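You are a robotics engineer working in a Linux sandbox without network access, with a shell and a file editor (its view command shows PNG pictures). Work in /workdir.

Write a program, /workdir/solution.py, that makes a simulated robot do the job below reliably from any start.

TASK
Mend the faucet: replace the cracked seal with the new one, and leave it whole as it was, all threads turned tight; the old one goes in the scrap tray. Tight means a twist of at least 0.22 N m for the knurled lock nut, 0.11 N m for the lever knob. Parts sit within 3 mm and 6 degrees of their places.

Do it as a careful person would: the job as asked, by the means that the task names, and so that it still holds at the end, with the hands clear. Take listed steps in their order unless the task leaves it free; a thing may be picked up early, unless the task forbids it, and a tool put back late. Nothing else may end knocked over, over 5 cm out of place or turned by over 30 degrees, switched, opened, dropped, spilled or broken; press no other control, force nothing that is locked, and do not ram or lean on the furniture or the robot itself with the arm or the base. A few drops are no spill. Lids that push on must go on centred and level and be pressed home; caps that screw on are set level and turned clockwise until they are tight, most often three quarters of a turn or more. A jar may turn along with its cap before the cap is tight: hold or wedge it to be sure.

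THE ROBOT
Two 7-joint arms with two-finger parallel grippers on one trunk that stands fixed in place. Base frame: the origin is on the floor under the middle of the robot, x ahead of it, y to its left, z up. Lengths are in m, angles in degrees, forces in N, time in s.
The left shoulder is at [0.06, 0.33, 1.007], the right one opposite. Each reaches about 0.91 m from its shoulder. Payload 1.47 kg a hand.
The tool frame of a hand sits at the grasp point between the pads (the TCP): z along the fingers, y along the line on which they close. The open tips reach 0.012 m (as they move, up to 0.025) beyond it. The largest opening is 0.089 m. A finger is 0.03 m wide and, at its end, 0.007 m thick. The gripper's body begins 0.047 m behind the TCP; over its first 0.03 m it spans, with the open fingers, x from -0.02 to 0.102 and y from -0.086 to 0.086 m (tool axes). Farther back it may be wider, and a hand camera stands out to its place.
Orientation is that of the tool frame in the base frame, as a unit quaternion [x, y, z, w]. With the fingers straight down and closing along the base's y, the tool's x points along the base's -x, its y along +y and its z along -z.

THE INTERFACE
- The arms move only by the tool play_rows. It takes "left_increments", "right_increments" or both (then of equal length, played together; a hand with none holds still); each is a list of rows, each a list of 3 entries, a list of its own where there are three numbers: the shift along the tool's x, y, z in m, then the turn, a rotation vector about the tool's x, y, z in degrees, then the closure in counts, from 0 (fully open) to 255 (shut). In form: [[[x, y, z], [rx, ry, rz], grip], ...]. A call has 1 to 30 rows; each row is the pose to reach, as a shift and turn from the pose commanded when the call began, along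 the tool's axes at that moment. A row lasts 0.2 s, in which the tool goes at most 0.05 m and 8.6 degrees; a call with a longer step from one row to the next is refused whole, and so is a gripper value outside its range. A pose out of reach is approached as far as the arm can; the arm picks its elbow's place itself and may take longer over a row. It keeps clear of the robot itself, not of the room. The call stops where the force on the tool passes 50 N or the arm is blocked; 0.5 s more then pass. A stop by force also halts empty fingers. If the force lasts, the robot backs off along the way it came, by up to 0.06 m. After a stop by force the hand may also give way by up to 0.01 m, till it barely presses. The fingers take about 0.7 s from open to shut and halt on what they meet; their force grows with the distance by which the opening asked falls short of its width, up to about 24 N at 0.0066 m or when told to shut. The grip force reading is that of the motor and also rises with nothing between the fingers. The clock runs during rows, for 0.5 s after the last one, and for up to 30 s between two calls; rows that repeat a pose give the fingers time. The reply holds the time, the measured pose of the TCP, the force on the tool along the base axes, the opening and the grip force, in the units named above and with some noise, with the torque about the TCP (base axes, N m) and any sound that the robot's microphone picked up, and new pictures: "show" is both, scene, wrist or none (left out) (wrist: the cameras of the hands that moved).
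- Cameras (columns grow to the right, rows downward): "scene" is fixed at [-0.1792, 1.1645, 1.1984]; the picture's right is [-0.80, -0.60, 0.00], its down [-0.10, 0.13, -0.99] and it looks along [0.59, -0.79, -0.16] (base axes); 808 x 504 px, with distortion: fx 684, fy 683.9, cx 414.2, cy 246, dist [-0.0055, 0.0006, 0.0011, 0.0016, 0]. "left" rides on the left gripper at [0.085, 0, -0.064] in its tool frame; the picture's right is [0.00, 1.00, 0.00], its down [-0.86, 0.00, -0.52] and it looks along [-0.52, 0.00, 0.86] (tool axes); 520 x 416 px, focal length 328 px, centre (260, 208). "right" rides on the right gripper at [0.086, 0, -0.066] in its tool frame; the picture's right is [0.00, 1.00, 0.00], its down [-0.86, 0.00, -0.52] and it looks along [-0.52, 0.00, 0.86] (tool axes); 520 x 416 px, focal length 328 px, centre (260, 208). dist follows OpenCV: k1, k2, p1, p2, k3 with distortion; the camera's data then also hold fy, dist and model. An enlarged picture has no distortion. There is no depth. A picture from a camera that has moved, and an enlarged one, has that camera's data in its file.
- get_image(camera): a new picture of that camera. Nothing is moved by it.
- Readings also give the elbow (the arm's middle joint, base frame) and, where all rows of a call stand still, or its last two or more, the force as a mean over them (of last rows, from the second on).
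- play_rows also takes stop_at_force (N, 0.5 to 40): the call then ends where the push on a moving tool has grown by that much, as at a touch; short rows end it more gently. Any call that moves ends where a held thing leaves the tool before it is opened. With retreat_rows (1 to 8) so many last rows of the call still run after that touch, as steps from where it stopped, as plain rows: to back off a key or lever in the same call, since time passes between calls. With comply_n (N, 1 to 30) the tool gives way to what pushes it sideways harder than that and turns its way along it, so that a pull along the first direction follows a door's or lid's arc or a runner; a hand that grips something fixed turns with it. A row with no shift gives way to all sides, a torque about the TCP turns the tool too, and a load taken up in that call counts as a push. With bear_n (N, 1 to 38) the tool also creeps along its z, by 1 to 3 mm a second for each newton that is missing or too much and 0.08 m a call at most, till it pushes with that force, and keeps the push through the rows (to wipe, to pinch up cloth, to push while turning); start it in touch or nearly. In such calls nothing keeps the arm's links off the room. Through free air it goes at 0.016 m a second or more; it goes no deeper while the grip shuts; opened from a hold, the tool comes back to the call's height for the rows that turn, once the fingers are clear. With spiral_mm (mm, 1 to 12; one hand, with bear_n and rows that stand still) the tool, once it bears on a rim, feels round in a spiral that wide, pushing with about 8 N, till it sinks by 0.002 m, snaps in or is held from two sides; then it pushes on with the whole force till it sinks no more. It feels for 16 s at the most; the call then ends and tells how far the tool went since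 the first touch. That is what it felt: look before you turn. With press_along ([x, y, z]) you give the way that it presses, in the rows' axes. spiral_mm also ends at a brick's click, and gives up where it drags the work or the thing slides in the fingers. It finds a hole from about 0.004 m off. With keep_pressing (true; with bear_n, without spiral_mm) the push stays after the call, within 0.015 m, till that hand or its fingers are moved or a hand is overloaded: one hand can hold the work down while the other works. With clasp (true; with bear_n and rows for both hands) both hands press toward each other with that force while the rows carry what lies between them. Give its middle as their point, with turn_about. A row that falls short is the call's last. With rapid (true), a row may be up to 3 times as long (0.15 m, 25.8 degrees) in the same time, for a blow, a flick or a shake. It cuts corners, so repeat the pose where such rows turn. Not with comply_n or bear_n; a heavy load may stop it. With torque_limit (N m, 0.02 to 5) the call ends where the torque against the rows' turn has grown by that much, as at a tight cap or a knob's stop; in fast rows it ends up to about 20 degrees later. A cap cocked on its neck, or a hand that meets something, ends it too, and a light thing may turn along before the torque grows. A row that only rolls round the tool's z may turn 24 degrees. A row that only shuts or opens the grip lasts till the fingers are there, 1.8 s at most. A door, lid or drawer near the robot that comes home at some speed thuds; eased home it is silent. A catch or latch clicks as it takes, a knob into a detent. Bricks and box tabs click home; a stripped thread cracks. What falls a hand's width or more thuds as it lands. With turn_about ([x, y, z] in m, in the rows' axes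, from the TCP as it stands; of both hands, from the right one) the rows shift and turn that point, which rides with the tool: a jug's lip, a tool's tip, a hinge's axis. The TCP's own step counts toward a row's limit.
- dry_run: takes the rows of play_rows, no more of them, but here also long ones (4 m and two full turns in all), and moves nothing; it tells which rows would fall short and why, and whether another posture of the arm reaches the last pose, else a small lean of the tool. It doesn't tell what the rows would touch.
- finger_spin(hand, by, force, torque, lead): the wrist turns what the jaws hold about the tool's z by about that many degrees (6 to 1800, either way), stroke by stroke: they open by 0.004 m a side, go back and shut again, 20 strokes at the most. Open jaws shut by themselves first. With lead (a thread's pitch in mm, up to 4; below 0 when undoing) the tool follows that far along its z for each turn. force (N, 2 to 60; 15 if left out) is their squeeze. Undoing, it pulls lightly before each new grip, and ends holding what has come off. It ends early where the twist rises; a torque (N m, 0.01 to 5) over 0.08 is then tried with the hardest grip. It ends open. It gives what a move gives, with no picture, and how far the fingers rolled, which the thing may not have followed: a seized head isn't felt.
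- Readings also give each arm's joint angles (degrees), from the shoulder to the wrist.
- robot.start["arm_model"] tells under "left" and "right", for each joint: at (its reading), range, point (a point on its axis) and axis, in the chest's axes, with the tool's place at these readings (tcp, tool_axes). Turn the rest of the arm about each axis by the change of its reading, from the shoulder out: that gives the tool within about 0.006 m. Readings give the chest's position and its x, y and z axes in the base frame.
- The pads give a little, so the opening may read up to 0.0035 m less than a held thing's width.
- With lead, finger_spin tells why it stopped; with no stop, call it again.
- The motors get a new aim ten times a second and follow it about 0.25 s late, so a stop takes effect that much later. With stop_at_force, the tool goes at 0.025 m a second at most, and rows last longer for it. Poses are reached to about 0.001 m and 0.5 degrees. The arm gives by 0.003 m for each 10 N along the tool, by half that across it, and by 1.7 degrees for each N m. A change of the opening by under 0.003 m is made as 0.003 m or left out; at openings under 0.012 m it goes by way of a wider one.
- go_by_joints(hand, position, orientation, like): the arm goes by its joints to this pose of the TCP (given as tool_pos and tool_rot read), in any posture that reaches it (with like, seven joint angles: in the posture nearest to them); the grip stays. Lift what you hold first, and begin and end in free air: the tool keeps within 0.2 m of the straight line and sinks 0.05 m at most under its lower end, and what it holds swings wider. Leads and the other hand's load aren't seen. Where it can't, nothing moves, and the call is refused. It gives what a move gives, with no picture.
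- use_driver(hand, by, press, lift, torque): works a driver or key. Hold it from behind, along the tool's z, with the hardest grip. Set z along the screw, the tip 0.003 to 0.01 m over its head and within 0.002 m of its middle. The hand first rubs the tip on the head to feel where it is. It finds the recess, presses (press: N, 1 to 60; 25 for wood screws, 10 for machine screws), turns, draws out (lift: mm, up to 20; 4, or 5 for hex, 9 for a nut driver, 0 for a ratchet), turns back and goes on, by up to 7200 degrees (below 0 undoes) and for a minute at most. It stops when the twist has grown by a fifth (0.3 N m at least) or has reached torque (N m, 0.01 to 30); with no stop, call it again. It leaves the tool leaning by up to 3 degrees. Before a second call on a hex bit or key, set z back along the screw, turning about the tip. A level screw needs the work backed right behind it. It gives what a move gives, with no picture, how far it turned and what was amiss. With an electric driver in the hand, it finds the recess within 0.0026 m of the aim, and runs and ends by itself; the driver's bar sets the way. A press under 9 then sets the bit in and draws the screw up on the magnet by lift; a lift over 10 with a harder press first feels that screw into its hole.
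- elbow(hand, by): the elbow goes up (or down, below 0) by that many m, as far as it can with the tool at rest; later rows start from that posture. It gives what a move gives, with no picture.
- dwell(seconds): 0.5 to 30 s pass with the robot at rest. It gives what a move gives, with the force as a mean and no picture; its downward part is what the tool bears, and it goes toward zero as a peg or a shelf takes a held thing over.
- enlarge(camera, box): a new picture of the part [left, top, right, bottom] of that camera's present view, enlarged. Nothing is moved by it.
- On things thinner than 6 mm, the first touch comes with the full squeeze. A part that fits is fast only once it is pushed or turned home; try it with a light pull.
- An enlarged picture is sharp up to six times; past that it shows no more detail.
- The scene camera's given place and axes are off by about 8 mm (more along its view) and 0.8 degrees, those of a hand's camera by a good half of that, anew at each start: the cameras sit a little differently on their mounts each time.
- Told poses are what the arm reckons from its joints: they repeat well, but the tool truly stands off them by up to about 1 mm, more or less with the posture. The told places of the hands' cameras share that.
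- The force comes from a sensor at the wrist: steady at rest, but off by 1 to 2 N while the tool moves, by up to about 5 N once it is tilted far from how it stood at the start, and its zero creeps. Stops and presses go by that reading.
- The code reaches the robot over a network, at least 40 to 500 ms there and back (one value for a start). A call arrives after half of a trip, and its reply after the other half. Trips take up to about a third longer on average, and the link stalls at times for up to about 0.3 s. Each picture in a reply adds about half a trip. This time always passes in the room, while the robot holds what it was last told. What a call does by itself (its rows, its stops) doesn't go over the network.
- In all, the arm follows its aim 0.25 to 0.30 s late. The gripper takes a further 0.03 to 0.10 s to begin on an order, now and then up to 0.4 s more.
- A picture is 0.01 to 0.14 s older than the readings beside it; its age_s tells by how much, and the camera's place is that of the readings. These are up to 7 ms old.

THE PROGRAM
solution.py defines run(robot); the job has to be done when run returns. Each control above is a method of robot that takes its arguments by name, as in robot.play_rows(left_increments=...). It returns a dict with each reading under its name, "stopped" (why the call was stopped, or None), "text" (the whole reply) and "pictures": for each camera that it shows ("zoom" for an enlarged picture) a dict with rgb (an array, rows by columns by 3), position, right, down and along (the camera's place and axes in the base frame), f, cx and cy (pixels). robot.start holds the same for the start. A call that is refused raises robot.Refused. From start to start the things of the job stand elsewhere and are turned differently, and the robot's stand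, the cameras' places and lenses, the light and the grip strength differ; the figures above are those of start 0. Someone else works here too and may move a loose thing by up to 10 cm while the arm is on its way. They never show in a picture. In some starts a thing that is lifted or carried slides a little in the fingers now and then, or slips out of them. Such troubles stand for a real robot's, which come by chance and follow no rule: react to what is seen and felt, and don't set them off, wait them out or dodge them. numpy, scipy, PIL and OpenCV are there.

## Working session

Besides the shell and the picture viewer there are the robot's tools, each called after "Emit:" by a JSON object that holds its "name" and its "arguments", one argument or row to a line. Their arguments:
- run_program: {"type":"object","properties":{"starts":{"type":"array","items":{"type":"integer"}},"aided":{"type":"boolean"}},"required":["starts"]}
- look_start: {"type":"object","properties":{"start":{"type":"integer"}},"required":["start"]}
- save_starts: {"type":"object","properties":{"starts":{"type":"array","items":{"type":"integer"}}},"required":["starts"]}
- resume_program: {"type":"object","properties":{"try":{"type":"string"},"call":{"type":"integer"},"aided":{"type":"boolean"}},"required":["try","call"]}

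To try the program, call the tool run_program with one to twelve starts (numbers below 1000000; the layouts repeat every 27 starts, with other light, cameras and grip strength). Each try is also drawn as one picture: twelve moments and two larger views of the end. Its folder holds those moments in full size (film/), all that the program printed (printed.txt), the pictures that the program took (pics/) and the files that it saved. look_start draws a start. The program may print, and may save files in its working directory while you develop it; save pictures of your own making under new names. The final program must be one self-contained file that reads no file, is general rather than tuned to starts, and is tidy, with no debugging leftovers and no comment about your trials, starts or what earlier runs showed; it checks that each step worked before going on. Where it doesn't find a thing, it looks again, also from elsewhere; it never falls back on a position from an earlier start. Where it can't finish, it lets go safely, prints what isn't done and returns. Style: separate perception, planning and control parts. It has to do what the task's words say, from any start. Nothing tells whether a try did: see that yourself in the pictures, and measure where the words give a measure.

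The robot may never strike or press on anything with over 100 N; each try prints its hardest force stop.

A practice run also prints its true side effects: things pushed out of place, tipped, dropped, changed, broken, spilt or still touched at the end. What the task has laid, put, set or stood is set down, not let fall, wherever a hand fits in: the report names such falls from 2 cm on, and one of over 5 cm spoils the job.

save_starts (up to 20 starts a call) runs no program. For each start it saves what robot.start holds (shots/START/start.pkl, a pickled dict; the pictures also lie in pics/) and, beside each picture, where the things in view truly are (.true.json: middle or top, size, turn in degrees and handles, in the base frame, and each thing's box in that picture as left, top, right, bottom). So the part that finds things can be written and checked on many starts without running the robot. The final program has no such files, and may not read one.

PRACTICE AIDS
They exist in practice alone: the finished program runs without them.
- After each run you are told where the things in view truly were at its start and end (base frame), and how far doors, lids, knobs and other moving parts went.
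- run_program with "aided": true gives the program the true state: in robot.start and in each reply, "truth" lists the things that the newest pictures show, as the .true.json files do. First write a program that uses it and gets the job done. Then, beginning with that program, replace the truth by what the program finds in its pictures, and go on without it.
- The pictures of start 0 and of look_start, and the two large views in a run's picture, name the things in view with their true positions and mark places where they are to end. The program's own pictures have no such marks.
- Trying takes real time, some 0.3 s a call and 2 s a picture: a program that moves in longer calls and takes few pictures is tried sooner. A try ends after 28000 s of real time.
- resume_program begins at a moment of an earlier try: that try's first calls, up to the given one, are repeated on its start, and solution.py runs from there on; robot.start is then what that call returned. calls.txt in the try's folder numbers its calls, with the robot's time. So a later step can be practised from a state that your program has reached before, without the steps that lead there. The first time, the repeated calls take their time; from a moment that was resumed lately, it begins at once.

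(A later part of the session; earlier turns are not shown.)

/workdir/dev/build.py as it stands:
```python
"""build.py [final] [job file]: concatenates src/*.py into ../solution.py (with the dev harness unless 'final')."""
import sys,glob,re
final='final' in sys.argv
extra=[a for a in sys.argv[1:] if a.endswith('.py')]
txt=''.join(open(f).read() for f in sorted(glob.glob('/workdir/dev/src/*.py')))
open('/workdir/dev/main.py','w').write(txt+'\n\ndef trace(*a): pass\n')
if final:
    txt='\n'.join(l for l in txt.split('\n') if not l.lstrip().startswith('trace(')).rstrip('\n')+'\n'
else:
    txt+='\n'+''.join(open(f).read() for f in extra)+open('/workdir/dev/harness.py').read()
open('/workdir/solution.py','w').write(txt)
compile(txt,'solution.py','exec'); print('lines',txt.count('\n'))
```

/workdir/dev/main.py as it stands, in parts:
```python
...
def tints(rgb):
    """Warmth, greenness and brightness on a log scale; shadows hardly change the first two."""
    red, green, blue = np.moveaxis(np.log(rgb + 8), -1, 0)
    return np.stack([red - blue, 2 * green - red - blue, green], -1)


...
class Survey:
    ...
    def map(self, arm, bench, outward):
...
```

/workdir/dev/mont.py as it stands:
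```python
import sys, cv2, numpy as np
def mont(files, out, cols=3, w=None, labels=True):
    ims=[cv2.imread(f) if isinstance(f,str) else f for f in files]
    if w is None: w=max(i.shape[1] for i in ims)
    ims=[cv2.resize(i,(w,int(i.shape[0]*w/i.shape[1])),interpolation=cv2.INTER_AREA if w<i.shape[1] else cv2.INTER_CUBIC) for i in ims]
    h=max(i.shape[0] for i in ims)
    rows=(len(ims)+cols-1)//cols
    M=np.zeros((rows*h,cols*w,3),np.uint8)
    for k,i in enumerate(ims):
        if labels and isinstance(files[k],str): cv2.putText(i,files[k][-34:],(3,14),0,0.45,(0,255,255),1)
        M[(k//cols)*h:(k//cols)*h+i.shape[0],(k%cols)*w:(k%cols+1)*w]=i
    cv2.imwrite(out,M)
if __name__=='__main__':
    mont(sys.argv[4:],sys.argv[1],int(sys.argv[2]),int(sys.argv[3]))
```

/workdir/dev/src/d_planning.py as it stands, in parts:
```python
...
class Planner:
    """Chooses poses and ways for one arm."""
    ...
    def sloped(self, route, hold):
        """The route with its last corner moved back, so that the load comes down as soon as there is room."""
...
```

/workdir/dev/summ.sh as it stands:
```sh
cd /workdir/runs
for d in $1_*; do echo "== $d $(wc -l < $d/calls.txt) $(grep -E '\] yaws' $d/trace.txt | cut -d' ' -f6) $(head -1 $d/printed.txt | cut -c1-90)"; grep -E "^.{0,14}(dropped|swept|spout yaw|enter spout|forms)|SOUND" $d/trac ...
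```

Emit:
{"name": "save_starts", "arguments": {
  "starts": [1080,1081,1082,1083,1084,1085,1086,1087,1088,1089,1090,1091,1092,1093,1094,1095,1096,1097,1098,1099]
}}

```text
shots/1080: start.pkl, pics/000_scene.true.json, pics/000_right.true.json, pics/000_left.true.json
shots/1081: start.pkl, pics/000_scene.true.json, pics/000_right.true.json, pics/000_left.true.json
shots/1082: start.pkl, pics/000_scene.true.json, pics/000_right.true.json, pics/000_left.true.json
shots/1083: start.pkl, pics/000_scene.true.json, pics/000_right.true.json, pics/000_left.true.json
shots/1084: start.pkl, pics/000_scene.true.json, pics/000_right.true.json, pics/000_left.true.json
shots/1085: start.pkl, pics/000_scene.true.json, pics/000_right.true.json, pics/000_left.true.json
shots/1086: start.pkl, pics/000_scene.true.json, pics/000_right.true.json, pics/000_left.true.json
shots/1087: start.pkl, pics/000_scene.true.json, pics/000_right.true.json, pics/000_left.true.json
shots/1088: start.pkl, pics/000_scene.true.json, pics/000_right.true.json, pics/000_left.true.json
shots/1089: start.pkl, pics/000_scene.true.json, pics/000_right.true.json, pics/000_left.true.json
shots/1090: start.pkl, pics/000_scene.true.json, pics/000_right.true.json, pics/000_left.true.json
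shots/1091: start.pkl, pics/000_scene.true.json, pics/000_right.true.json, pics/000_left.true.json
shots/1092: start.pkl, pics/000_scene.true.json, pics/000_right.true.json, pics/000_left.true.json
shots/1093: start.pkl, pics/000_scene.true.json, pics/000_right.true.json, pics/000_left.true.json
shots/1094: start.pkl, pics/000_scene.true.json, pics/000_right.true.json, pics/000_left.true.json
shots/1095: start.pkl, pics/000_scene.true.json, pics/000_right.true.json, pics/000_left.true.json
shots/1096: start.pkl, pics/000_scene.true.json, pics/000_right.true.json, pics/000_left.true.json
shots/1097: start.pkl, pics/000_scene.true.json, pics/000_right.true.json, pics/000_left.true.json
shots/1098: start.pkl, pics/000_scene.true.json, pics/000_right.true.json, pics/000_left.true.json
shots/1099: start.pkl, pics/000_scene.true.json, pics/000_right.true.json, pics/000_left.true.json
```

Emit:
{"name": "save_starts", "arguments": {
  "starts": [1100,1101,1102,1103,1104,1105,1106,1107,1108,1109,1110,1111,1112,1113,1114,1115,1116,1117,1118,1119]
}}

```text
shots/1100: start.pkl, pics/000_scene.true.json, pics/000_right.true.json, pics/000_left.true.json
shots/1101: start.pkl, pics/000_scene.true.json, pics/000_right.true.json, pics/000_left.true.json
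shots/1102: start.pkl, pics/000_scene.true.json, pics/000_right.true.json, pics/000_left.true.json
shots/1103: start.pkl, pics/000_scene.true.json, pics/000_right.true.json, pics/000_left.true.json
shots/1104: start.pkl, pics/000_scene.true.json, pics/000_right.true.json, pics/000_left.true.json
shots/1105: start.pkl, pics/000_scene.true.json, pics/000_right.true.json, pics/000_left.true.json
shots/1106: start.pkl, pics/000_scene.true.json, pics/000_right.true.json, pics/000_left.true.json
shots/1107: start.pkl, pics/000_scene.true.json, pics/000_right.true.json, pics/000_left.true.json
shots/1108: start.pkl, pics/000_scene.true.json, pics/000_right.true.json, pics/000_left.true.json
shots/1109: start.pkl, pics/000_scene.true.json, pics/000_right.true.json, pics/000_left.true.json
shots/1110: start.pkl, pics/000_scene.true.json, pics/000_right.true.json, pics/000_left.true.json
shots/1111: start.pkl, pics/000_scene.true.json, pics/000_right.true.json, pics/000_left.true.json
shots/1112: start.pkl, pics/000_scene.true.json, pics/000_right.true.json, pics/000_left.true.json
shots/1113: start.pkl, pics/000_scene.true.json, pics/000_right.true.json, pics/000_left.true.json
shots/1114: start.pkl, pics/000_scene.true.json, pics/000_right.true.json, pics/000_left.true.json
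shots/1115: start.pkl, pics/000_scene.true.json, pics/000_right.true.json, pics/000_left.true.json
shots/1116: start.pkl, pics/000_scene.true.json, pics/000_right.true.json, pics/000_left.true.json
shots/1117: start.pkl, pics/000_scene.true.json, pics/000_right.true.json, pics/000_left.true.json
shots/1118: start.pkl, pics/000_scene.true.json, pics/000_right.true.json, pics/000_left.true.json
shots/1119: start.pkl, pics/000_scene.true.json, pics/000_right.true.json, pics/000_left.true.json
```

Emit:
{"name": "save_starts", "arguments": {
  "starts": [1120,1121,1122,1123,1124,1125,1126,1127,1128,1129,1130,1131,1132,1133,1134,1135,1136,1137,1138,1139]
}}

```text
shots/1120: start.pkl, pics/000_scene.true.json, pics/000_right.true.json, pics/000_left.true.json
shots/1121: start.pkl, pics/000_scene.true.json, pics/000_right.true.json, pics/000_left.true.json
shots/1122: start.pkl, pics/000_scene.true.json, pics/000_right.true.json, pics/000_left.true.json
shots/1123: start.pkl, pics/000_scene.true.json, pics/000_right.true.json, pics/000_left.true.json
shots/1124: start.pkl, pics/000_scene.true.json, pics/000_right.true.json, pics/000_left.true.json
shots/1125: start.pkl, pics/000_scene.true.json, pics/000_right.true.json, pics/000_left.true.json
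shots/1126: start.pkl, pics/000_scene.true.json, pics/000_right.true.json, pics/000_left.true.json
shots/1127: start.pkl, pics/000_scene.true.json, pics/000_right.true.json, pics/000_left.true.json
shots/1128: start.pkl, pics/000_scene.true.json, pics/000_right.true.json, pics/000_left.true.json
shots/1129: start.pkl, pics/000_scene.true.json, pics/000_right.true.json, pics/000_left.true.json
shots/1130: start.pkl, pics/000_scene.true.json, pics/000_right.true.json, pics/000_left.true.json
shots/1131: start.pkl, pics/000_scene.true.json, pics/000_right.true.json, pics/000_left.true.json
shots/1132: start.pkl, pics/000_scene.true.json, pics/000_right.true.json, pics/000_left.true.json
shots/1133: start.pkl, pics/000_scene.true.json, pics/000_right.true.json, pics/000_left.true.json
shots/1134: start.pkl, pics/000_scene.true.json, pics/000_right.true.json, pics/000_left.true.json
shots/1135: start.pkl, pics/000_scene.true.json, pics/000_right.true.json, pics/000_left.true.json
shots/1136: start.pkl, pics/000_scene.true.json, pics/000_right.true.json, pics/000_left.true.json
shots/1137: start.pkl, pics/000_scene.true.json, pics/000_right.true.json, pics/000_left.true.json
shots/1138: start.pkl, pics/000_scene.true.json, pics/000_right.true.json, pics/000_left.true.json
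shots/1139: start.pkl, pics/000_scene.true.json, pics/000_right.true.json, pics/000_left.true.json
```

```bash
cd /workdir/dev; cat > t_light.py <<'EOF'
from off import *
def feats(path):
    rgb=cv2.imread(path)[:,:,::-1].astype(np.float32); b=cv2.GaussianBlur(rgb,(0,0),1.2); t=tints(b)
    floor=np.median(t[200:,:][b[200:,:,1]>90],axis=0)
    w=(t[...,0]>floor[0]+.17)&(np.abs(t[...,1]-floor[1]-.06)<.15)&(b[...,1]>70); w=ndimage.binary_erosion(w,iterations=3)
    if w.sum()<2000: w[:]=True
    noise=np.median(np.abs(rgb-b)[w]); g=rgb.mean(2); sharp=np.percentile(np.abs(cv2.Laplacian(cv2.GaussianBlur(g,(0,0),.6),-1)),99.7)/np.percentile(np.abs(cv2.Laplacian(cv2.GaussianBlur(g,(0,0),2),-1)),99.7)
    T=t[w]; dark=T[:,2]<np.percentile(T[:,2],8)
    return [np.median(b[w][:,0]),np.mean(b[w][:,0]>250),np.median(T[:,0]),np.median(T[:,1]),np.ptp(np.percentile(T[:,2],[3,97])),np.median(T[dark,0])-np.median(T[:,0]),noise,sharp]
names='R clip warm green range shadowcool noise sharp'.split()
old={f.split('start')[1].split('/')[0]:f for f in sorted(glob.glob('/workdir/runs/0[4-6]*/pics/000_left.png'))}
O={k:feats(f) for k,f in old.items()}; N={k:feats(f'/workdir/shots/{k}/pics/000_left.png') for k in map(str,range(1000,1140))}
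A=np.array(list(O.values())); B=np.array(list(N.values())); K=list(N)
print('245',np.round(O['245'],2),'101',np.round(O['101'],2))
for i,n in enumerate(names):
    o=np.argsort(B[:,i]); print(n,'old',A[:,i].min().round(2),A[:,i].max().round(2),'| low',[(K[j],round(B[j,i],2)) for j in o[:3]],'high',[(K[j],round(B[j,i],2)) for j in o[-3:]])
EOF
python3 t_light.py
```

```text
245 [208.33   0.     0.61   0.17   0.73   0.03   1.05   5.74] 101 [211.84   0.04   0.56   0.09   0.57   0.08   1.27   5.92]
R old 138.77 228.32 | low [('1135', 131.73), ('1100', 132.37), ('1136', 139.51)] high [('1058', 229.88), ('1115', 234.39), ('1095', 234.48)]
clip old 0.0 0.24 | low [('1000', 0.0), ('1001', 0.0), ('1002', 0.0)] high [('1070', 0.25), ('1101', 0.26), ('1115', 0.27)]
warm old 0.01 0.63 | low [('1100', 0.07), ('1020', 0.07), ('1024', 0.08)] high [('1037', 0.62), ('1001', 0.66), ('1096', 0.66)]
green old -0.02 0.19 | low [('1086', -0.02), ('1048', -0.02), ('1134', -0.02)] high [('1136', 0.17), ('1037', 0.18), ('1022', 0.2)]
range old 0.41 2.17 | low [('1030', 0.45), ('1013', 0.46), ('1006', 0.48)] high [('1076', 2.14), ('1085', 2.15), ('1117', 2.15)]
shadowcool old -0.14 0.15 | low [('1061', -0.14), ('1076', -0.13), ('1063', -0.12)] high [('1110', 0.13), ('1111', 0.15), ('1019', 0.19)]
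noise old 0.65 2.65 | low [('1095', 0.62), ('1028', 0.67), ('1041', 0.67)] high [('1135', 2.49), ('1037', 2.65), ('1089', 2.83)]
sharp old 3.77 11.9 | low [('1000', 3.6), ('1132', 3.72), ('1065', 3.75)] high [('1043', 12.02), ('1082', 12.21), ('1110', 13.3)]
```

```bash
cd /workdir/dev; cp -r src src_v064; python3 build.py
```

```text
lines 2407
```

Emit:
{"name": "run_program", "arguments": {
  "starts": [245,101,1115,1101,1070,1135,1100,1096,1061,1063,1089,1000],
  "aided": true
}}

```text
start 245: the program ran to its end; ended at 1654 s after 687 calls; force stops 0; side effects: none; picture: runs/071_start245/film.png
truly, at the start (base frame, m): new seal middle [0.627, 0.015, 0.744], turned -108.0 degrees; swivel spout middle [0.568, 0.198, 0.868], turned -25.0 degrees; blue top seal middle [0.643, 0.163, 0.871], turned -45.0 degrees; glide ring middle [0.643, 0.163, 0.88], turned -45.0 degrees; dome cover middle [0.644, 0.162, 0.905], turned -45.0 degrees; faucet lever middle [0.666, 0.14, 0.923], turned -45.0 degrees; knurled lock nut middle [0.644, 0.162, 0.891], turned -45.0 degrees; lever knob middle [0.644, 0.162, 0.943], turned -45.0 degrees; cracked seal middle [0.644, 0.162, 0.812], turned -45.0 degrees; scrap tray top [0.827, -0.057, 0.743], turned -45.0 degrees
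truly, at the end (base frame, m): new seal middle [0.643, 0.162, 0.812], turned -9.0 degrees; swivel spout middle [0.568, 0.197, 0.868], turned -25.0 degrees; blue top seal middle [0.644, 0.162, 0.871], turned -44.0 degrees; glide ring middle [0.644, 0.162, 0.88], turned -15.0 degrees; dome cover middle [0.643, 0.162, 0.905], turned -45.0 degrees; faucet lever middle [0.666, 0.141, 0.923], turned -44.0 degrees; knurled lock nut middle [0.644, 0.162, 0.891], turned 71.0 degrees; lever knob middle [0.644, 0.162, 0.943], turned -104.0 degrees; cracked seal middle [0.82, -0.057, 0.748], turned -101.0 degrees; scrap tray top [0.828, -0.057, 0.743], turned -45.0 degrees; faucet leaflet middle [0.91, 0.271, 0.873], turned -54.0 degrees; scrap tray middle [0.828, -0.057, 0.754], turned -45.0 degrees
The faucet is mended.
calls 687 pics 74 sim 1654.2 real 1672 cpu 27

start 101: the program ran to its end; ended at 1539 s after 692 calls; force stops 0; side effects: none; picture: runs/071_start101/film.png
truly, at the start (base frame, m): new seal middle [0.593, -0.026, 0.744], turned -154.0 degrees; swivel spout middle [0.568, 0.198, 0.868], turned -25.0 degrees; blue top seal middle [0.643, 0.163, 0.871], turned -45.0 degrees; glide ring middle [0.643, 0.163, 0.88], turned -45.0 degrees; dome cover middle [0.644, 0.162, 0.905], turned -45.0 degrees; faucet lever middle [0.666, 0.14, 0.923], turned -45.0 degrees; knurled lock nut middle [0.644, 0.162, 0.891], turned -45.0 degrees; lever knob middle [0.644, 0.162, 0.943], turned -45.0 degrees; cracked seal middle [0.644, 0.162, 0.812], turned -45.0 degrees; scrap tray top [0.827, -0.057, 0.743], turned -45.0 degrees
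truly, at the end (base frame, m): new seal middle [0.643, 0.163, 0.813], turned -80.0 degrees; swivel spout middle [0.568, 0.198, 0.868], turned -26.0 degrees; blue top seal middle [0.644, 0.162, 0.871], turned -47.0 degrees; glide ring middle [0.644, 0.162, 0.88], turned -40.0 degrees; dome cover middle [0.644, 0.163, 0.905], turned -46.0 degrees; faucet lever middle [0.666, 0.14, 0.923], turned -46.0 degrees; knurled lock nut middle [0.644, 0.162, 0.891], turned 79.0 degrees; lever knob middle [0.644, 0.162, 0.943], turned -104.0 degrees; cracked seal middle [0.826, -0.057, 0.748], turned -102.0 degrees; scrap tray top [0.827, -0.057, 0.743], turned -45.0 degrees; scrap tray middle [0.827, -0.057, 0.754], turned -45.0 degrees
The faucet is mended.
calls 692 pics 74 sim 1538.8 real 1583 cpu 29

start 1115: the program ran to its end; ended at 1529 s after 725 calls; force stops 0; side effects: none; picture: runs/071_start1115/film.png
truly, at the start (base frame, m): new seal middle [0.71, -0.048, 0.744], turned -90.0 degrees; swivel spout middle [0.641, 0.238, 0.868], turned -70.0 degrees; blue top seal middle [0.67, 0.16, 0.871], turned -90.0 degrees; glide ring middle [0.67, 0.16, 0.88], turned -90.0 degrees; dome cover middle [0.67, 0.16, 0.905], turned -90.0 degrees; faucet lever middle [0.67, 0.129, 0.923], turned -90.0 degrees; knurled lock nut middle [0.67, 0.16, 0.891], turned -90.0 degrees; lever knob middle [0.67, 0.16, 0.943], turned -90.0 degrees; cracked seal middle [0.67, 0.16, 0.812], turned -90.0 degrees; scrap tray top [0.594, -0.009, 0.743], turned 15.0 degrees
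truly, at the end (base frame, m): new seal middle [0.669, 0.16, 0.812], turned 38.0 degrees; swivel spout middle [0.641, 0.238, 0.868], turned -70.0 degrees; blue top seal middle [0.67, 0.159, 0.871], turned -91.0 degrees; glide ring middle [0.67, 0.159, 0.88], turned -90.0 degrees; dome cover middle [0.67, 0.16, 0.905], turned -90.0 degrees; faucet lever middle [0.671, 0.128, 0.923], turned -89.0 degrees; knurled lock nut middle [0.67, 0.16, 0.891], turned 44.0 degrees; lever knob middle [0.67, 0.16, 0.943], turned -150.0 degrees; cracked seal middle [0.592, -0.011, 0.748], turned -108.0 degrees; scrap tray top [0.594, -0.009, 0.743], turned 15.0 degrees; scrap tray middle [0.594, -0.009, 0.754], turned 15.0 degrees; cabinet floor panel middle [0.605, -0.572, 0.749], turned -90.0 degrees; leg socket middle [0.51, -0.347, 0.762], turned 0.0 degrees
The faucet is mended.
calls 725 pics 79 sim 1529.0 real 1498 cpu 31

start 1101: the program ran to its end; ended at 1611 s after 700 calls; force stops 0; side effects: none; picture: runs/071_start1101/film.png
truly, at the start (base frame, m): new seal middle [0.53, 0.072, 0.744], turned 117.0 degrees; swivel spout middle [0.641, 0.238, 0.868], turned -70.0 degrees; blue top seal middle [0.67, 0.16, 0.871], turned -90.0 degrees; glide ring middle [0.67, 0.16, 0.88], turned -90.0 degrees; dome cover middle [0.67, 0.16, 0.905], turned -90.0 degrees; faucet lever middle [0.67, 0.129, 0.923], turned -90.0 degrees; knurled lock nut middle [0.67, 0.16, 0.891], turned -90.0 degrees; lever knob middle [0.67, 0.16, 0.943], turned -90.0 degrees; cracked seal middle [0.67, 0.16, 0.812], turned -90.0 degrees; scrap tray top [0.645, -0.125, 0.743], turned -90.0 degrees
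truly, at the end (base frame, m): new seal middle [0.669, 0.16, 0.812], turned -172.0 degrees; swivel spout middle [0.642, 0.238, 0.868], turned -71.0 degrees; blue top seal middle [0.67, 0.16, 0.871], turned -92.0 degrees; glide ring middle [0.67, 0.159, 0.88], turned -104.0 degrees; dome cover middle [0.671, 0.16, 0.905], turned -90.0 degrees; faucet lever middle [0.67, 0.128, 0.923], turned -90.0 degrees; knurled lock nut middle [0.67, 0.16, 0.891], turned 26.0 degrees; lever knob middle [0.67, 0.16, 0.943], turned 26.0 degrees; cracked seal middle [0.646, -0.124, 0.748], turned 151.0 degrees; scrap tray top [0.645, -0.125, 0.743], turned -90.0 degrees; cabinet floor panel middle [0.605, -0.572, 0.749], turned -90.0 degrees; scrap tray middle [0.645, -0.125, 0.754], turned -90.0 degrees; faucet leaflet middle [0.949, -0.022, 0.873], turned -71.0 degrees; leg socket middle [0.51, -0.347, 0.762], turned 0.0 degrees
The faucet is mended.
calls 700 pics 74 sim 1610.4 real 1573 cpu 28

start 1070: the program ran to its end; ended at 1752 s after 741 calls; force stops 0; side effects: none; picture: runs/071_start1070/film.png
truly, at the start (base frame, m): new seal middle [0.602, 0.139, 0.744], turned -26.0 degrees; swivel spout middle [0.691, 0.338, 0.868], turned -70.0 degrees; blue top seal middle [0.72, 0.26, 0.871], turned -90.0 degrees; glide ring middle [0.72, 0.26, 0.88], turned -90.0 degrees; dome cover middle [0.72, 0.26, 0.905], turned -90.0 degrees; faucet lever middle [0.72, 0.229, 0.923], turned -90.0 degrees; knurled lock nut middle [0.72, 0.26, 0.891], turned -90.0 degrees; lever knob middle [0.72, 0.26, 0.943], turned -90.0 degrees; cracked seal middle [0.72, 0.26, 0.812], turned -90.0 degrees; scrap tray top [0.695, -0.025, 0.743], turned -90.0 degrees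; leg socket middle [0.56, -0.165, 0.762], turned 0.0 degrees; leg socket middle [0.56, -0.247, 0.762], turned 0.0 degrees
truly, at the end (base frame, m): new seal middle [0.719, 0.26, 0.812], turned 43.0 degrees; swivel spout middle [0.693, 0.339, 0.868], turned -71.0 degrees; blue top seal middle [0.72, 0.259, 0.871], turned -93.0 degrees; glide ring middle [0.72, 0.259, 0.88], turned -123.0 degrees; dome cover middle [0.72, 0.26, 0.905], turned -70.0 degrees; faucet lever middle [0.72, 0.229, 0.923], turned -91.0 degrees; knurled lock nut middle [0.72, 0.26, 0.891], turned 23.0 degrees; lever knob middle [0.72, 0.26, 0.943], turned -136.0 degrees; cracked seal middle [0.695, -0.023, 0.748], turned 161.0 degrees; scrap tray top [0.695, -0.025, 0.743], turned -90.0 degrees; scrap tray middle [0.695, -0.025, 0.754], turned -90.0 degrees; faucet leaflet middle [1.032, 0.13, 0.873], turned -93.0 degrees
The faucet is mended.
calls 741 pics 84 sim 1752.3 real 1784 cpu 33

start 1135: the program ran to its end; ended at 1577 s after 757 calls; force stops 0; side effects: none; picture: runs/071_start1135/film.png
truly, at the start (base frame, m): new seal middle [0.626, -0.004, 0.744], turned 81.0 degrees; swivel spout middle [0.641, 0.238, 0.868], turned -70.0 degrees; blue top seal middle [0.67, 0.16, 0.871], turned -90.0 degrees; glide ring middle [0.67, 0.16, 0.88], turned -90.0 degrees; dome cover middle [0.67, 0.16, 0.905], turned -90.0 degrees; faucet lever middle [0.67, 0.129, 0.923], turned -90.0 degrees; knurled lock nut middle [0.67, 0.16, 0.891], turned -90.0 degrees; lever knob middle [0.67, 0.16, 0.943], turned -90.0 degrees; cracked seal middle [0.67, 0.16, 0.812], turned -90.0 degrees; scrap tray top [0.645, -0.125, 0.743], turned -90.0 degrees
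truly, at the end (base frame, m): new seal middle [0.669, 0.16, 0.812], turned 147.0 degrees; swivel spout middle [0.643, 0.239, 0.868], turned -72.0 degrees; blue top seal middle [0.67, 0.159, 0.871], turned -92.0 degrees; glide ring middle [0.67, 0.159, 0.88], turned -91.0 degrees; dome cover middle [0.671, 0.16, 0.905], turned -90.0 degrees; faucet lever middle [0.67, 0.128, 0.923], turned -89.0 degrees; knurled lock nut middle [0.67, 0.16, 0.891], turned 27.0 degrees; lever knob middle [0.67, 0.16, 0.943], turned -151.0 degrees; cracked seal middle [0.644, -0.124, 0.748], turned -138.0 degrees; scrap tray top [0.645, -0.125, 0.743], turned -90.0 degrees; faucet leaflet middle [0.938, -0.012, 0.873], turned -73.0 degrees; cabinet floor panel middle [0.605, -0.572, 0.749], turned -90.0 degrees; scrap tray middle [0.645, -0.125, 0.754], turned -90.0 degrees; leg socket middle [0.51, -0.347, 0.762], turned 0.0 degrees
The faucet is mended.
calls 757 pics 84 sim 1577.2 real 1548 cpu 36

start 1100: the program ran to its end; ended at 1812 s after 740 calls; force stops 0; side effects: none; picture: runs/071_start1100/film.png
truly, at the start (base frame, m): new seal middle [0.593, -0.026, 0.744], turned -154.0 degrees; swivel spout middle [0.568, 0.198, 0.868], turned -25.0 degrees; blue top seal middle [0.643, 0.163, 0.871], turned -45.0 degrees; glide ring middle [0.643, 0.163, 0.88], turned -45.0 degrees; dome cover middle [0.644, 0.162, 0.905], turned -45.0 degrees; faucet lever middle [0.666, 0.14, 0.923], turned -45.0 degrees; knurled lock nut middle [0.644, 0.162, 0.891], turned -45.0 degrees; lever knob middle [0.644, 0.162, 0.943], turned -45.0 degrees; cracked seal middle [0.644, 0.162, 0.812], turned -45.0 degrees; scrap tray top [0.827, -0.057, 0.743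], turned -45.0 degrees
truly, at the end (base frame, m): new seal middle [0.643, 0.162, 0.812], turned -81.0 degrees; swivel spout middle [0.568, 0.199, 0.868], turned -26.0 degrees; blue top seal middle [0.644, 0.162, 0.871], turned -47.0 degrees; glide ring middle [0.644, 0.162, 0.88], turned -44.0 degrees; dome cover middle [0.644, 0.162, 0.905], turned -46.0 degrees; faucet lever middle [0.666, 0.14, 0.923], turned -46.0 degrees; knurled lock nut middle [0.644, 0.162, 0.891], turned 72.0 degrees; lever knob middle [0.644, 0.162, 0.943], turned 62.0 degrees; cracked seal middle [0.818, -0.055, 0.748], turned -97.0 degrees; scrap tray top [0.828, -0.057, 0.743], turned -45.0 degrees; scrap tray middle [0.828, -0.057, 0.754], turned -45.0 degrees
The faucet is mended.
calls 740 pics 80 sim 1811.8 real 1914 cpu 32

start 1096: the program ran to its end; ended at 1498 s after 704 calls; force stops 0; side effects: none; picture: runs/071_start1096/film.png
truly, at the start (base frame, m): new seal middle [0.578, 0.069, 0.744], turned -108.0 degrees; swivel spout middle [0.568, 0.198, 0.868], turned -25.0 degrees; blue top seal middle [0.643, 0.163, 0.871], turned -45.0 degrees; glide ring middle [0.643, 0.163, 0.88], turned -45.0 degrees; dome cover middle [0.643, 0.163, 0.905], turned -45.0 degrees; faucet lever middle [0.666, 0.14, 0.923], turned -45.0 degrees; knurled lock nut middle [0.643, 0.163, 0.891], turned -45.0 degrees; lever knob middle [0.643, 0.163, 0.943], turned -45.0 degrees; cracked seal middle [0.643, 0.163, 0.812], turned -45.0 degrees; scrap tray top [0.827, -0.057, 0.743], turned -45.0 degrees
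truly, at the end (base frame, m): new seal middle [0.643, 0.162, 0.812], turned -87.0 degrees; swivel spout middle [0.568, 0.198, 0.868], turned -26.0 degrees; blue top seal middle [0.644, 0.162, 0.871], turned -41.0 degrees; glide ring middle [0.644, 0.162, 0.88], turned -40.0 degrees; dome cover middle [0.643, 0.162, 0.905], turned -45.0 degrees; faucet lever middle [0.665, 0.14, 0.923], turned -46.0 degrees; knurled lock nut middle [0.643, 0.163, 0.891], turned 73.0 degrees; lever knob middle [0.643, 0.163, 0.943], turned -103.0 degrees; cracked seal middle [0.828, -0.057, 0.748], turned -110.0 degrees; scrap tray top [0.828, -0.056, 0.743], turned -45.0 degrees; faucet leaflet middle [0.909, 0.214, 0.873], turned -45.0 degrees; scrap tray middle [0.828, -0.056, 0.754], turned -45.0 degrees
The faucet is mended.
calls 704 pics 74 sim 1497.4 real 1523 cpu 27

start 1061: the program ran to its end; ended at 1696 s after 813 calls; force stops 0; side effects: none; picture: runs/071_start1061/film.png
truly, at the start (base frame, m): new seal middle [0.71, -0.048, 0.744], turned -90.0 degrees; swivel spout middle [0.641, 0.238, 0.868], turned -70.0 degrees; blue top seal middle [0.67, 0.16, 0.871], turned -90.0 degrees; glide ring middle [0.67, 0.16, 0.88], turned -90.0 degrees; dome cover middle [0.67, 0.16, 0.905], turned -90.0 degrees; faucet lever middle [0.67, 0.129, 0.923], turned -90.0 degrees; knurled lock nut middle [0.67, 0.16, 0.891], turned -90.0 degrees; lever knob middle [0.67, 0.16, 0.943], turned -90.0 degrees; cracked seal middle [0.67, 0.16, 0.812], turned -90.0 degrees; scrap tray top [0.594, -0.009, 0.743], turned 15.0 degrees
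truly, at the end (base frame, m): new seal middle [0.67, 0.159, 0.812], turned 31.0 degrees; swivel spout middle [0.642, 0.238, 0.868], turned -71.0 degrees; blue top seal middle [0.67, 0.159, 0.871], turned -92.0 degrees; glide ring middle [0.67, 0.159, 0.88], turned -90.0 degrees; dome cover middle [0.671, 0.16, 0.905], turned -90.0 degrees; faucet lever middle [0.671, 0.128, 0.923], turned -89.0 degrees; knurled lock nut middle [0.67, 0.16, 0.891], turned 45.0 degrees; lever knob middle [0.67, 0.16, 0.943], turned 26.0 degrees; cracked seal middle [0.594, -0.005, 0.748], turned 139.0 degrees; scrap tray top [0.594, -0.009, 0.743], turned 15.0 degrees; scrap tray middle [0.594, -0.009, 0.754], turned 15.0 degrees; cabinet floor panel middle [0.605, -0.572, 0.749], turned -90.0 degrees; leg socket middle [0.51, -0.347, 0.762], turned 0.0 degrees
The faucet is mended.
calls 813 pics 96 sim 1696.2 real 1808 cpu 40

start 1063: the program ran to its end; ended at 1615 s after 755 calls; force stops 0; side effects: none; picture: runs/071_start1063/film.png
truly, at the start (base frame, m): new seal middle [0.485, 0.031, 0.744], turned 54.0 degrees; swivel spout middle [0.641, 0.188, 0.868], turned -70.0 degrees; blue top seal middle [0.67, 0.11, 0.871], turned -90.0 degrees; glide ring middle [0.67, 0.11, 0.88], turned -90.0 degrees; dome cover middle [0.67, 0.11, 0.905], turned -90.0 degrees; faucet lever middle [0.67, 0.079, 0.923], turned -90.0 degrees; knurled lock nut middle [0.67, 0.11, 0.891], turned -90.0 degrees; lever knob middle [0.67, 0.11, 0.943], turned -90.0 degrees; cracked seal middle [0.67, 0.11, 0.812], turned -90.0 degrees; scrap tray top [0.691, -0.057, 0.743], turned -16.0 degrees
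truly, at the end (base frame, m): new seal middle [0.669, 0.111, 0.812], turned 126.0 degrees; swivel spout middle [0.642, 0.188, 0.868], turned -71.0 degrees; blue top seal middle [0.67, 0.109, 0.871], turned -91.0 degrees; glide ring middle [0.67, 0.109, 0.88], turned -20.0 degrees; dome cover middle [0.671, 0.11, 0.905], turned -90.0 degrees; faucet lever middle [0.67, 0.079, 0.923], turned -89.0 degrees; knurled lock nut middle [0.67, 0.11, 0.891], turned 29.0 degrees; lever knob middle [0.67, 0.11, 0.943], turned 27.0 degrees; cracked seal middle [0.691, -0.056, 0.748], turned -126.0 degrees; scrap tray top [0.691, -0.057, 0.743], turned -16.0 degrees; scrap tray middle [0.691, -0.057, 0.754], turned -16.0 degrees; leg socket middle [0.51, -0.397, 0.762], turned 0.0 degrees; cabinet floor panel middle [0.605, -0.622, 0.749], turned -90.0 degrees; leg socket middle [0.612, -0.397, 0.762], turned 0.0 degrees
The faucet is mended.
calls 755 pics 80 sim 1614.9 real 1669 cpu 31

start 1089: the program ran to its end; ended at 1406 s after 683 calls; force stops 0; side effects: none; picture: runs/071_start1089/film.png
truly, at the start (base frame, m): new seal middle [0.569, 0.147, 0.744], turned 104.0 degrees; swivel spout middle [0.641, 0.338, 0.868], turned -70.0 degrees; blue top seal middle [0.67, 0.26, 0.871], turned -90.0 degrees; glide ring middle [0.67, 0.26, 0.88], turned -90.0 degrees; dome cover middle [0.67, 0.26, 0.905], turned -90.0 degrees; faucet lever middle [0.67, 0.229, 0.923], turned -90.0 degrees; knurled lock nut middle [0.67, 0.26, 0.891], turned -90.0 degrees; lever knob middle [0.67, 0.26, 0.943], turned -90.0 degrees; cracked seal middle [0.67, 0.26, 0.812], turned -90.0 degrees; scrap tray top [0.645, -0.025, 0.743], turned -90.0 degrees
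truly, at the end (base frame, m): new seal middle [0.67, 0.26, 0.812], turned 139.0 degrees; swivel spout middle [0.643, 0.339, 0.868], turned -71.0 degrees; blue top seal middle [0.669, 0.26, 0.871], turned -92.0 degrees; glide ring middle [0.67, 0.259, 0.88], turned -92.0 degrees; dome cover middle [0.67, 0.26, 0.905], turned -91.0 degrees; faucet lever middle [0.67, 0.228, 0.923], turned -91.0 degrees; knurled lock nut middle [0.67, 0.26, 0.891], turned -5.0 degrees; lever knob middle [0.67, 0.26, 0.943], turned -135.0 degrees; cracked seal middle [0.643, -0.025, 0.748], turned -123.0 degrees; scrap tray top [0.645, -0.025, 0.743], turned -90.0 degrees; faucet leaflet middle [0.913, 0.093, 0.873], turned -80.0 degrees; cabinet leg middle [0.655, -0.692, 0.787], turned -90.0 degrees; cabinet floor panel middle [0.605, -0.472, 0.749], turned -90.0 degrees; scrap tray middle [0.645, -0.025, 0.754], turned -90.0 degrees
The faucet is mended.
calls 683 pics 75 sim 1406.3 real 1419 cpu 29

start 1000: the program ran to its end; ended at 1544 s after 755 calls; force stops 0; side effects: none; picture: runs/071_start1000/film.png
truly, at the start (base frame, m): new seal middle [0.626, -0.004, 0.744], turned 81.0 degrees; swivel spout middle [0.641, 0.238, 0.868], turned -70.0 degrees; blue top seal middle [0.67, 0.16, 0.871], turned -90.0 degrees; glide ring middle [0.67, 0.16, 0.88], turned -90.0 degrees; dome cover middle [0.67, 0.16, 0.905], turned -90.0 degrees; faucet lever middle [0.67, 0.129, 0.923], turned -90.0 degrees; knurled lock nut middle [0.67, 0.16, 0.891], turned -90.0 degrees; lever knob middle [0.67, 0.16, 0.943], turned -90.0 degrees; cracked seal middle [0.67, 0.16, 0.812], turned -90.0 degrees; scrap tray top [0.645, -0.125, 0.743], turned -90.0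 degrees
truly, at the end (base frame, m): new seal middle [0.669, 0.16, 0.812], turned 151.0 degrees; swivel spout middle [0.642, 0.238, 0.868], turned -71.0 degrees; blue top seal middle [0.67, 0.159, 0.871], turned -92.0 degrees; glide ring middle [0.67, 0.159, 0.88], turned -88.0 degrees; dome cover middle [0.671, 0.16, 0.905], turned -89.0 degrees; faucet lever middle [0.67, 0.129, 0.923], turned -91.0 degrees; knurled lock nut middle [0.67, 0.16, 0.891], turned 31.0 degrees; lever knob middle [0.67, 0.16, 0.943], turned 30.0 degrees; cracked seal middle [0.645, -0.122, 0.748], turned 153.0 degrees; scrap tray top [0.645, -0.125, 0.743], turned -90.0 degrees; cabinet floor panel middle [0.605, -0.572, 0.749], turned -90.0 degrees; faucet leaflet middle [0.938, -0.012, 0.873], turned -73.0 degrees; scrap tray middle [0.645, -0.125, 0.754], turned -90.0 degrees; leg socket middle [0.51, -0.347, 0.762], turned 0.0 degrees
The faucet is mended.
calls 755 pics 74 sim 1544.2 real 1612 cpu 28
```

```bash
cd /workdir/dev && diff -r src src_v064 && echo same; python3 build.py final; cd /workdir; wc solution.py; grep -n "trace" solution.py | head; awk 'length>120' solution.py | head; python3 -m pyflakes solution.py 2>&1 | head; ./dev/summ.sh 071 2>&1 | head -60
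```

```text
same
lines 2314
  2314  12992 115605 solution.py
1040:        likeness = [sum(max(0, np.trace(p.axes.T @ other.axes) - 2) for other in blocked) for p in poses]
python3.13: No module named pyflakes
bash: line 131: ./dev/summ.sh: Permission denied
```

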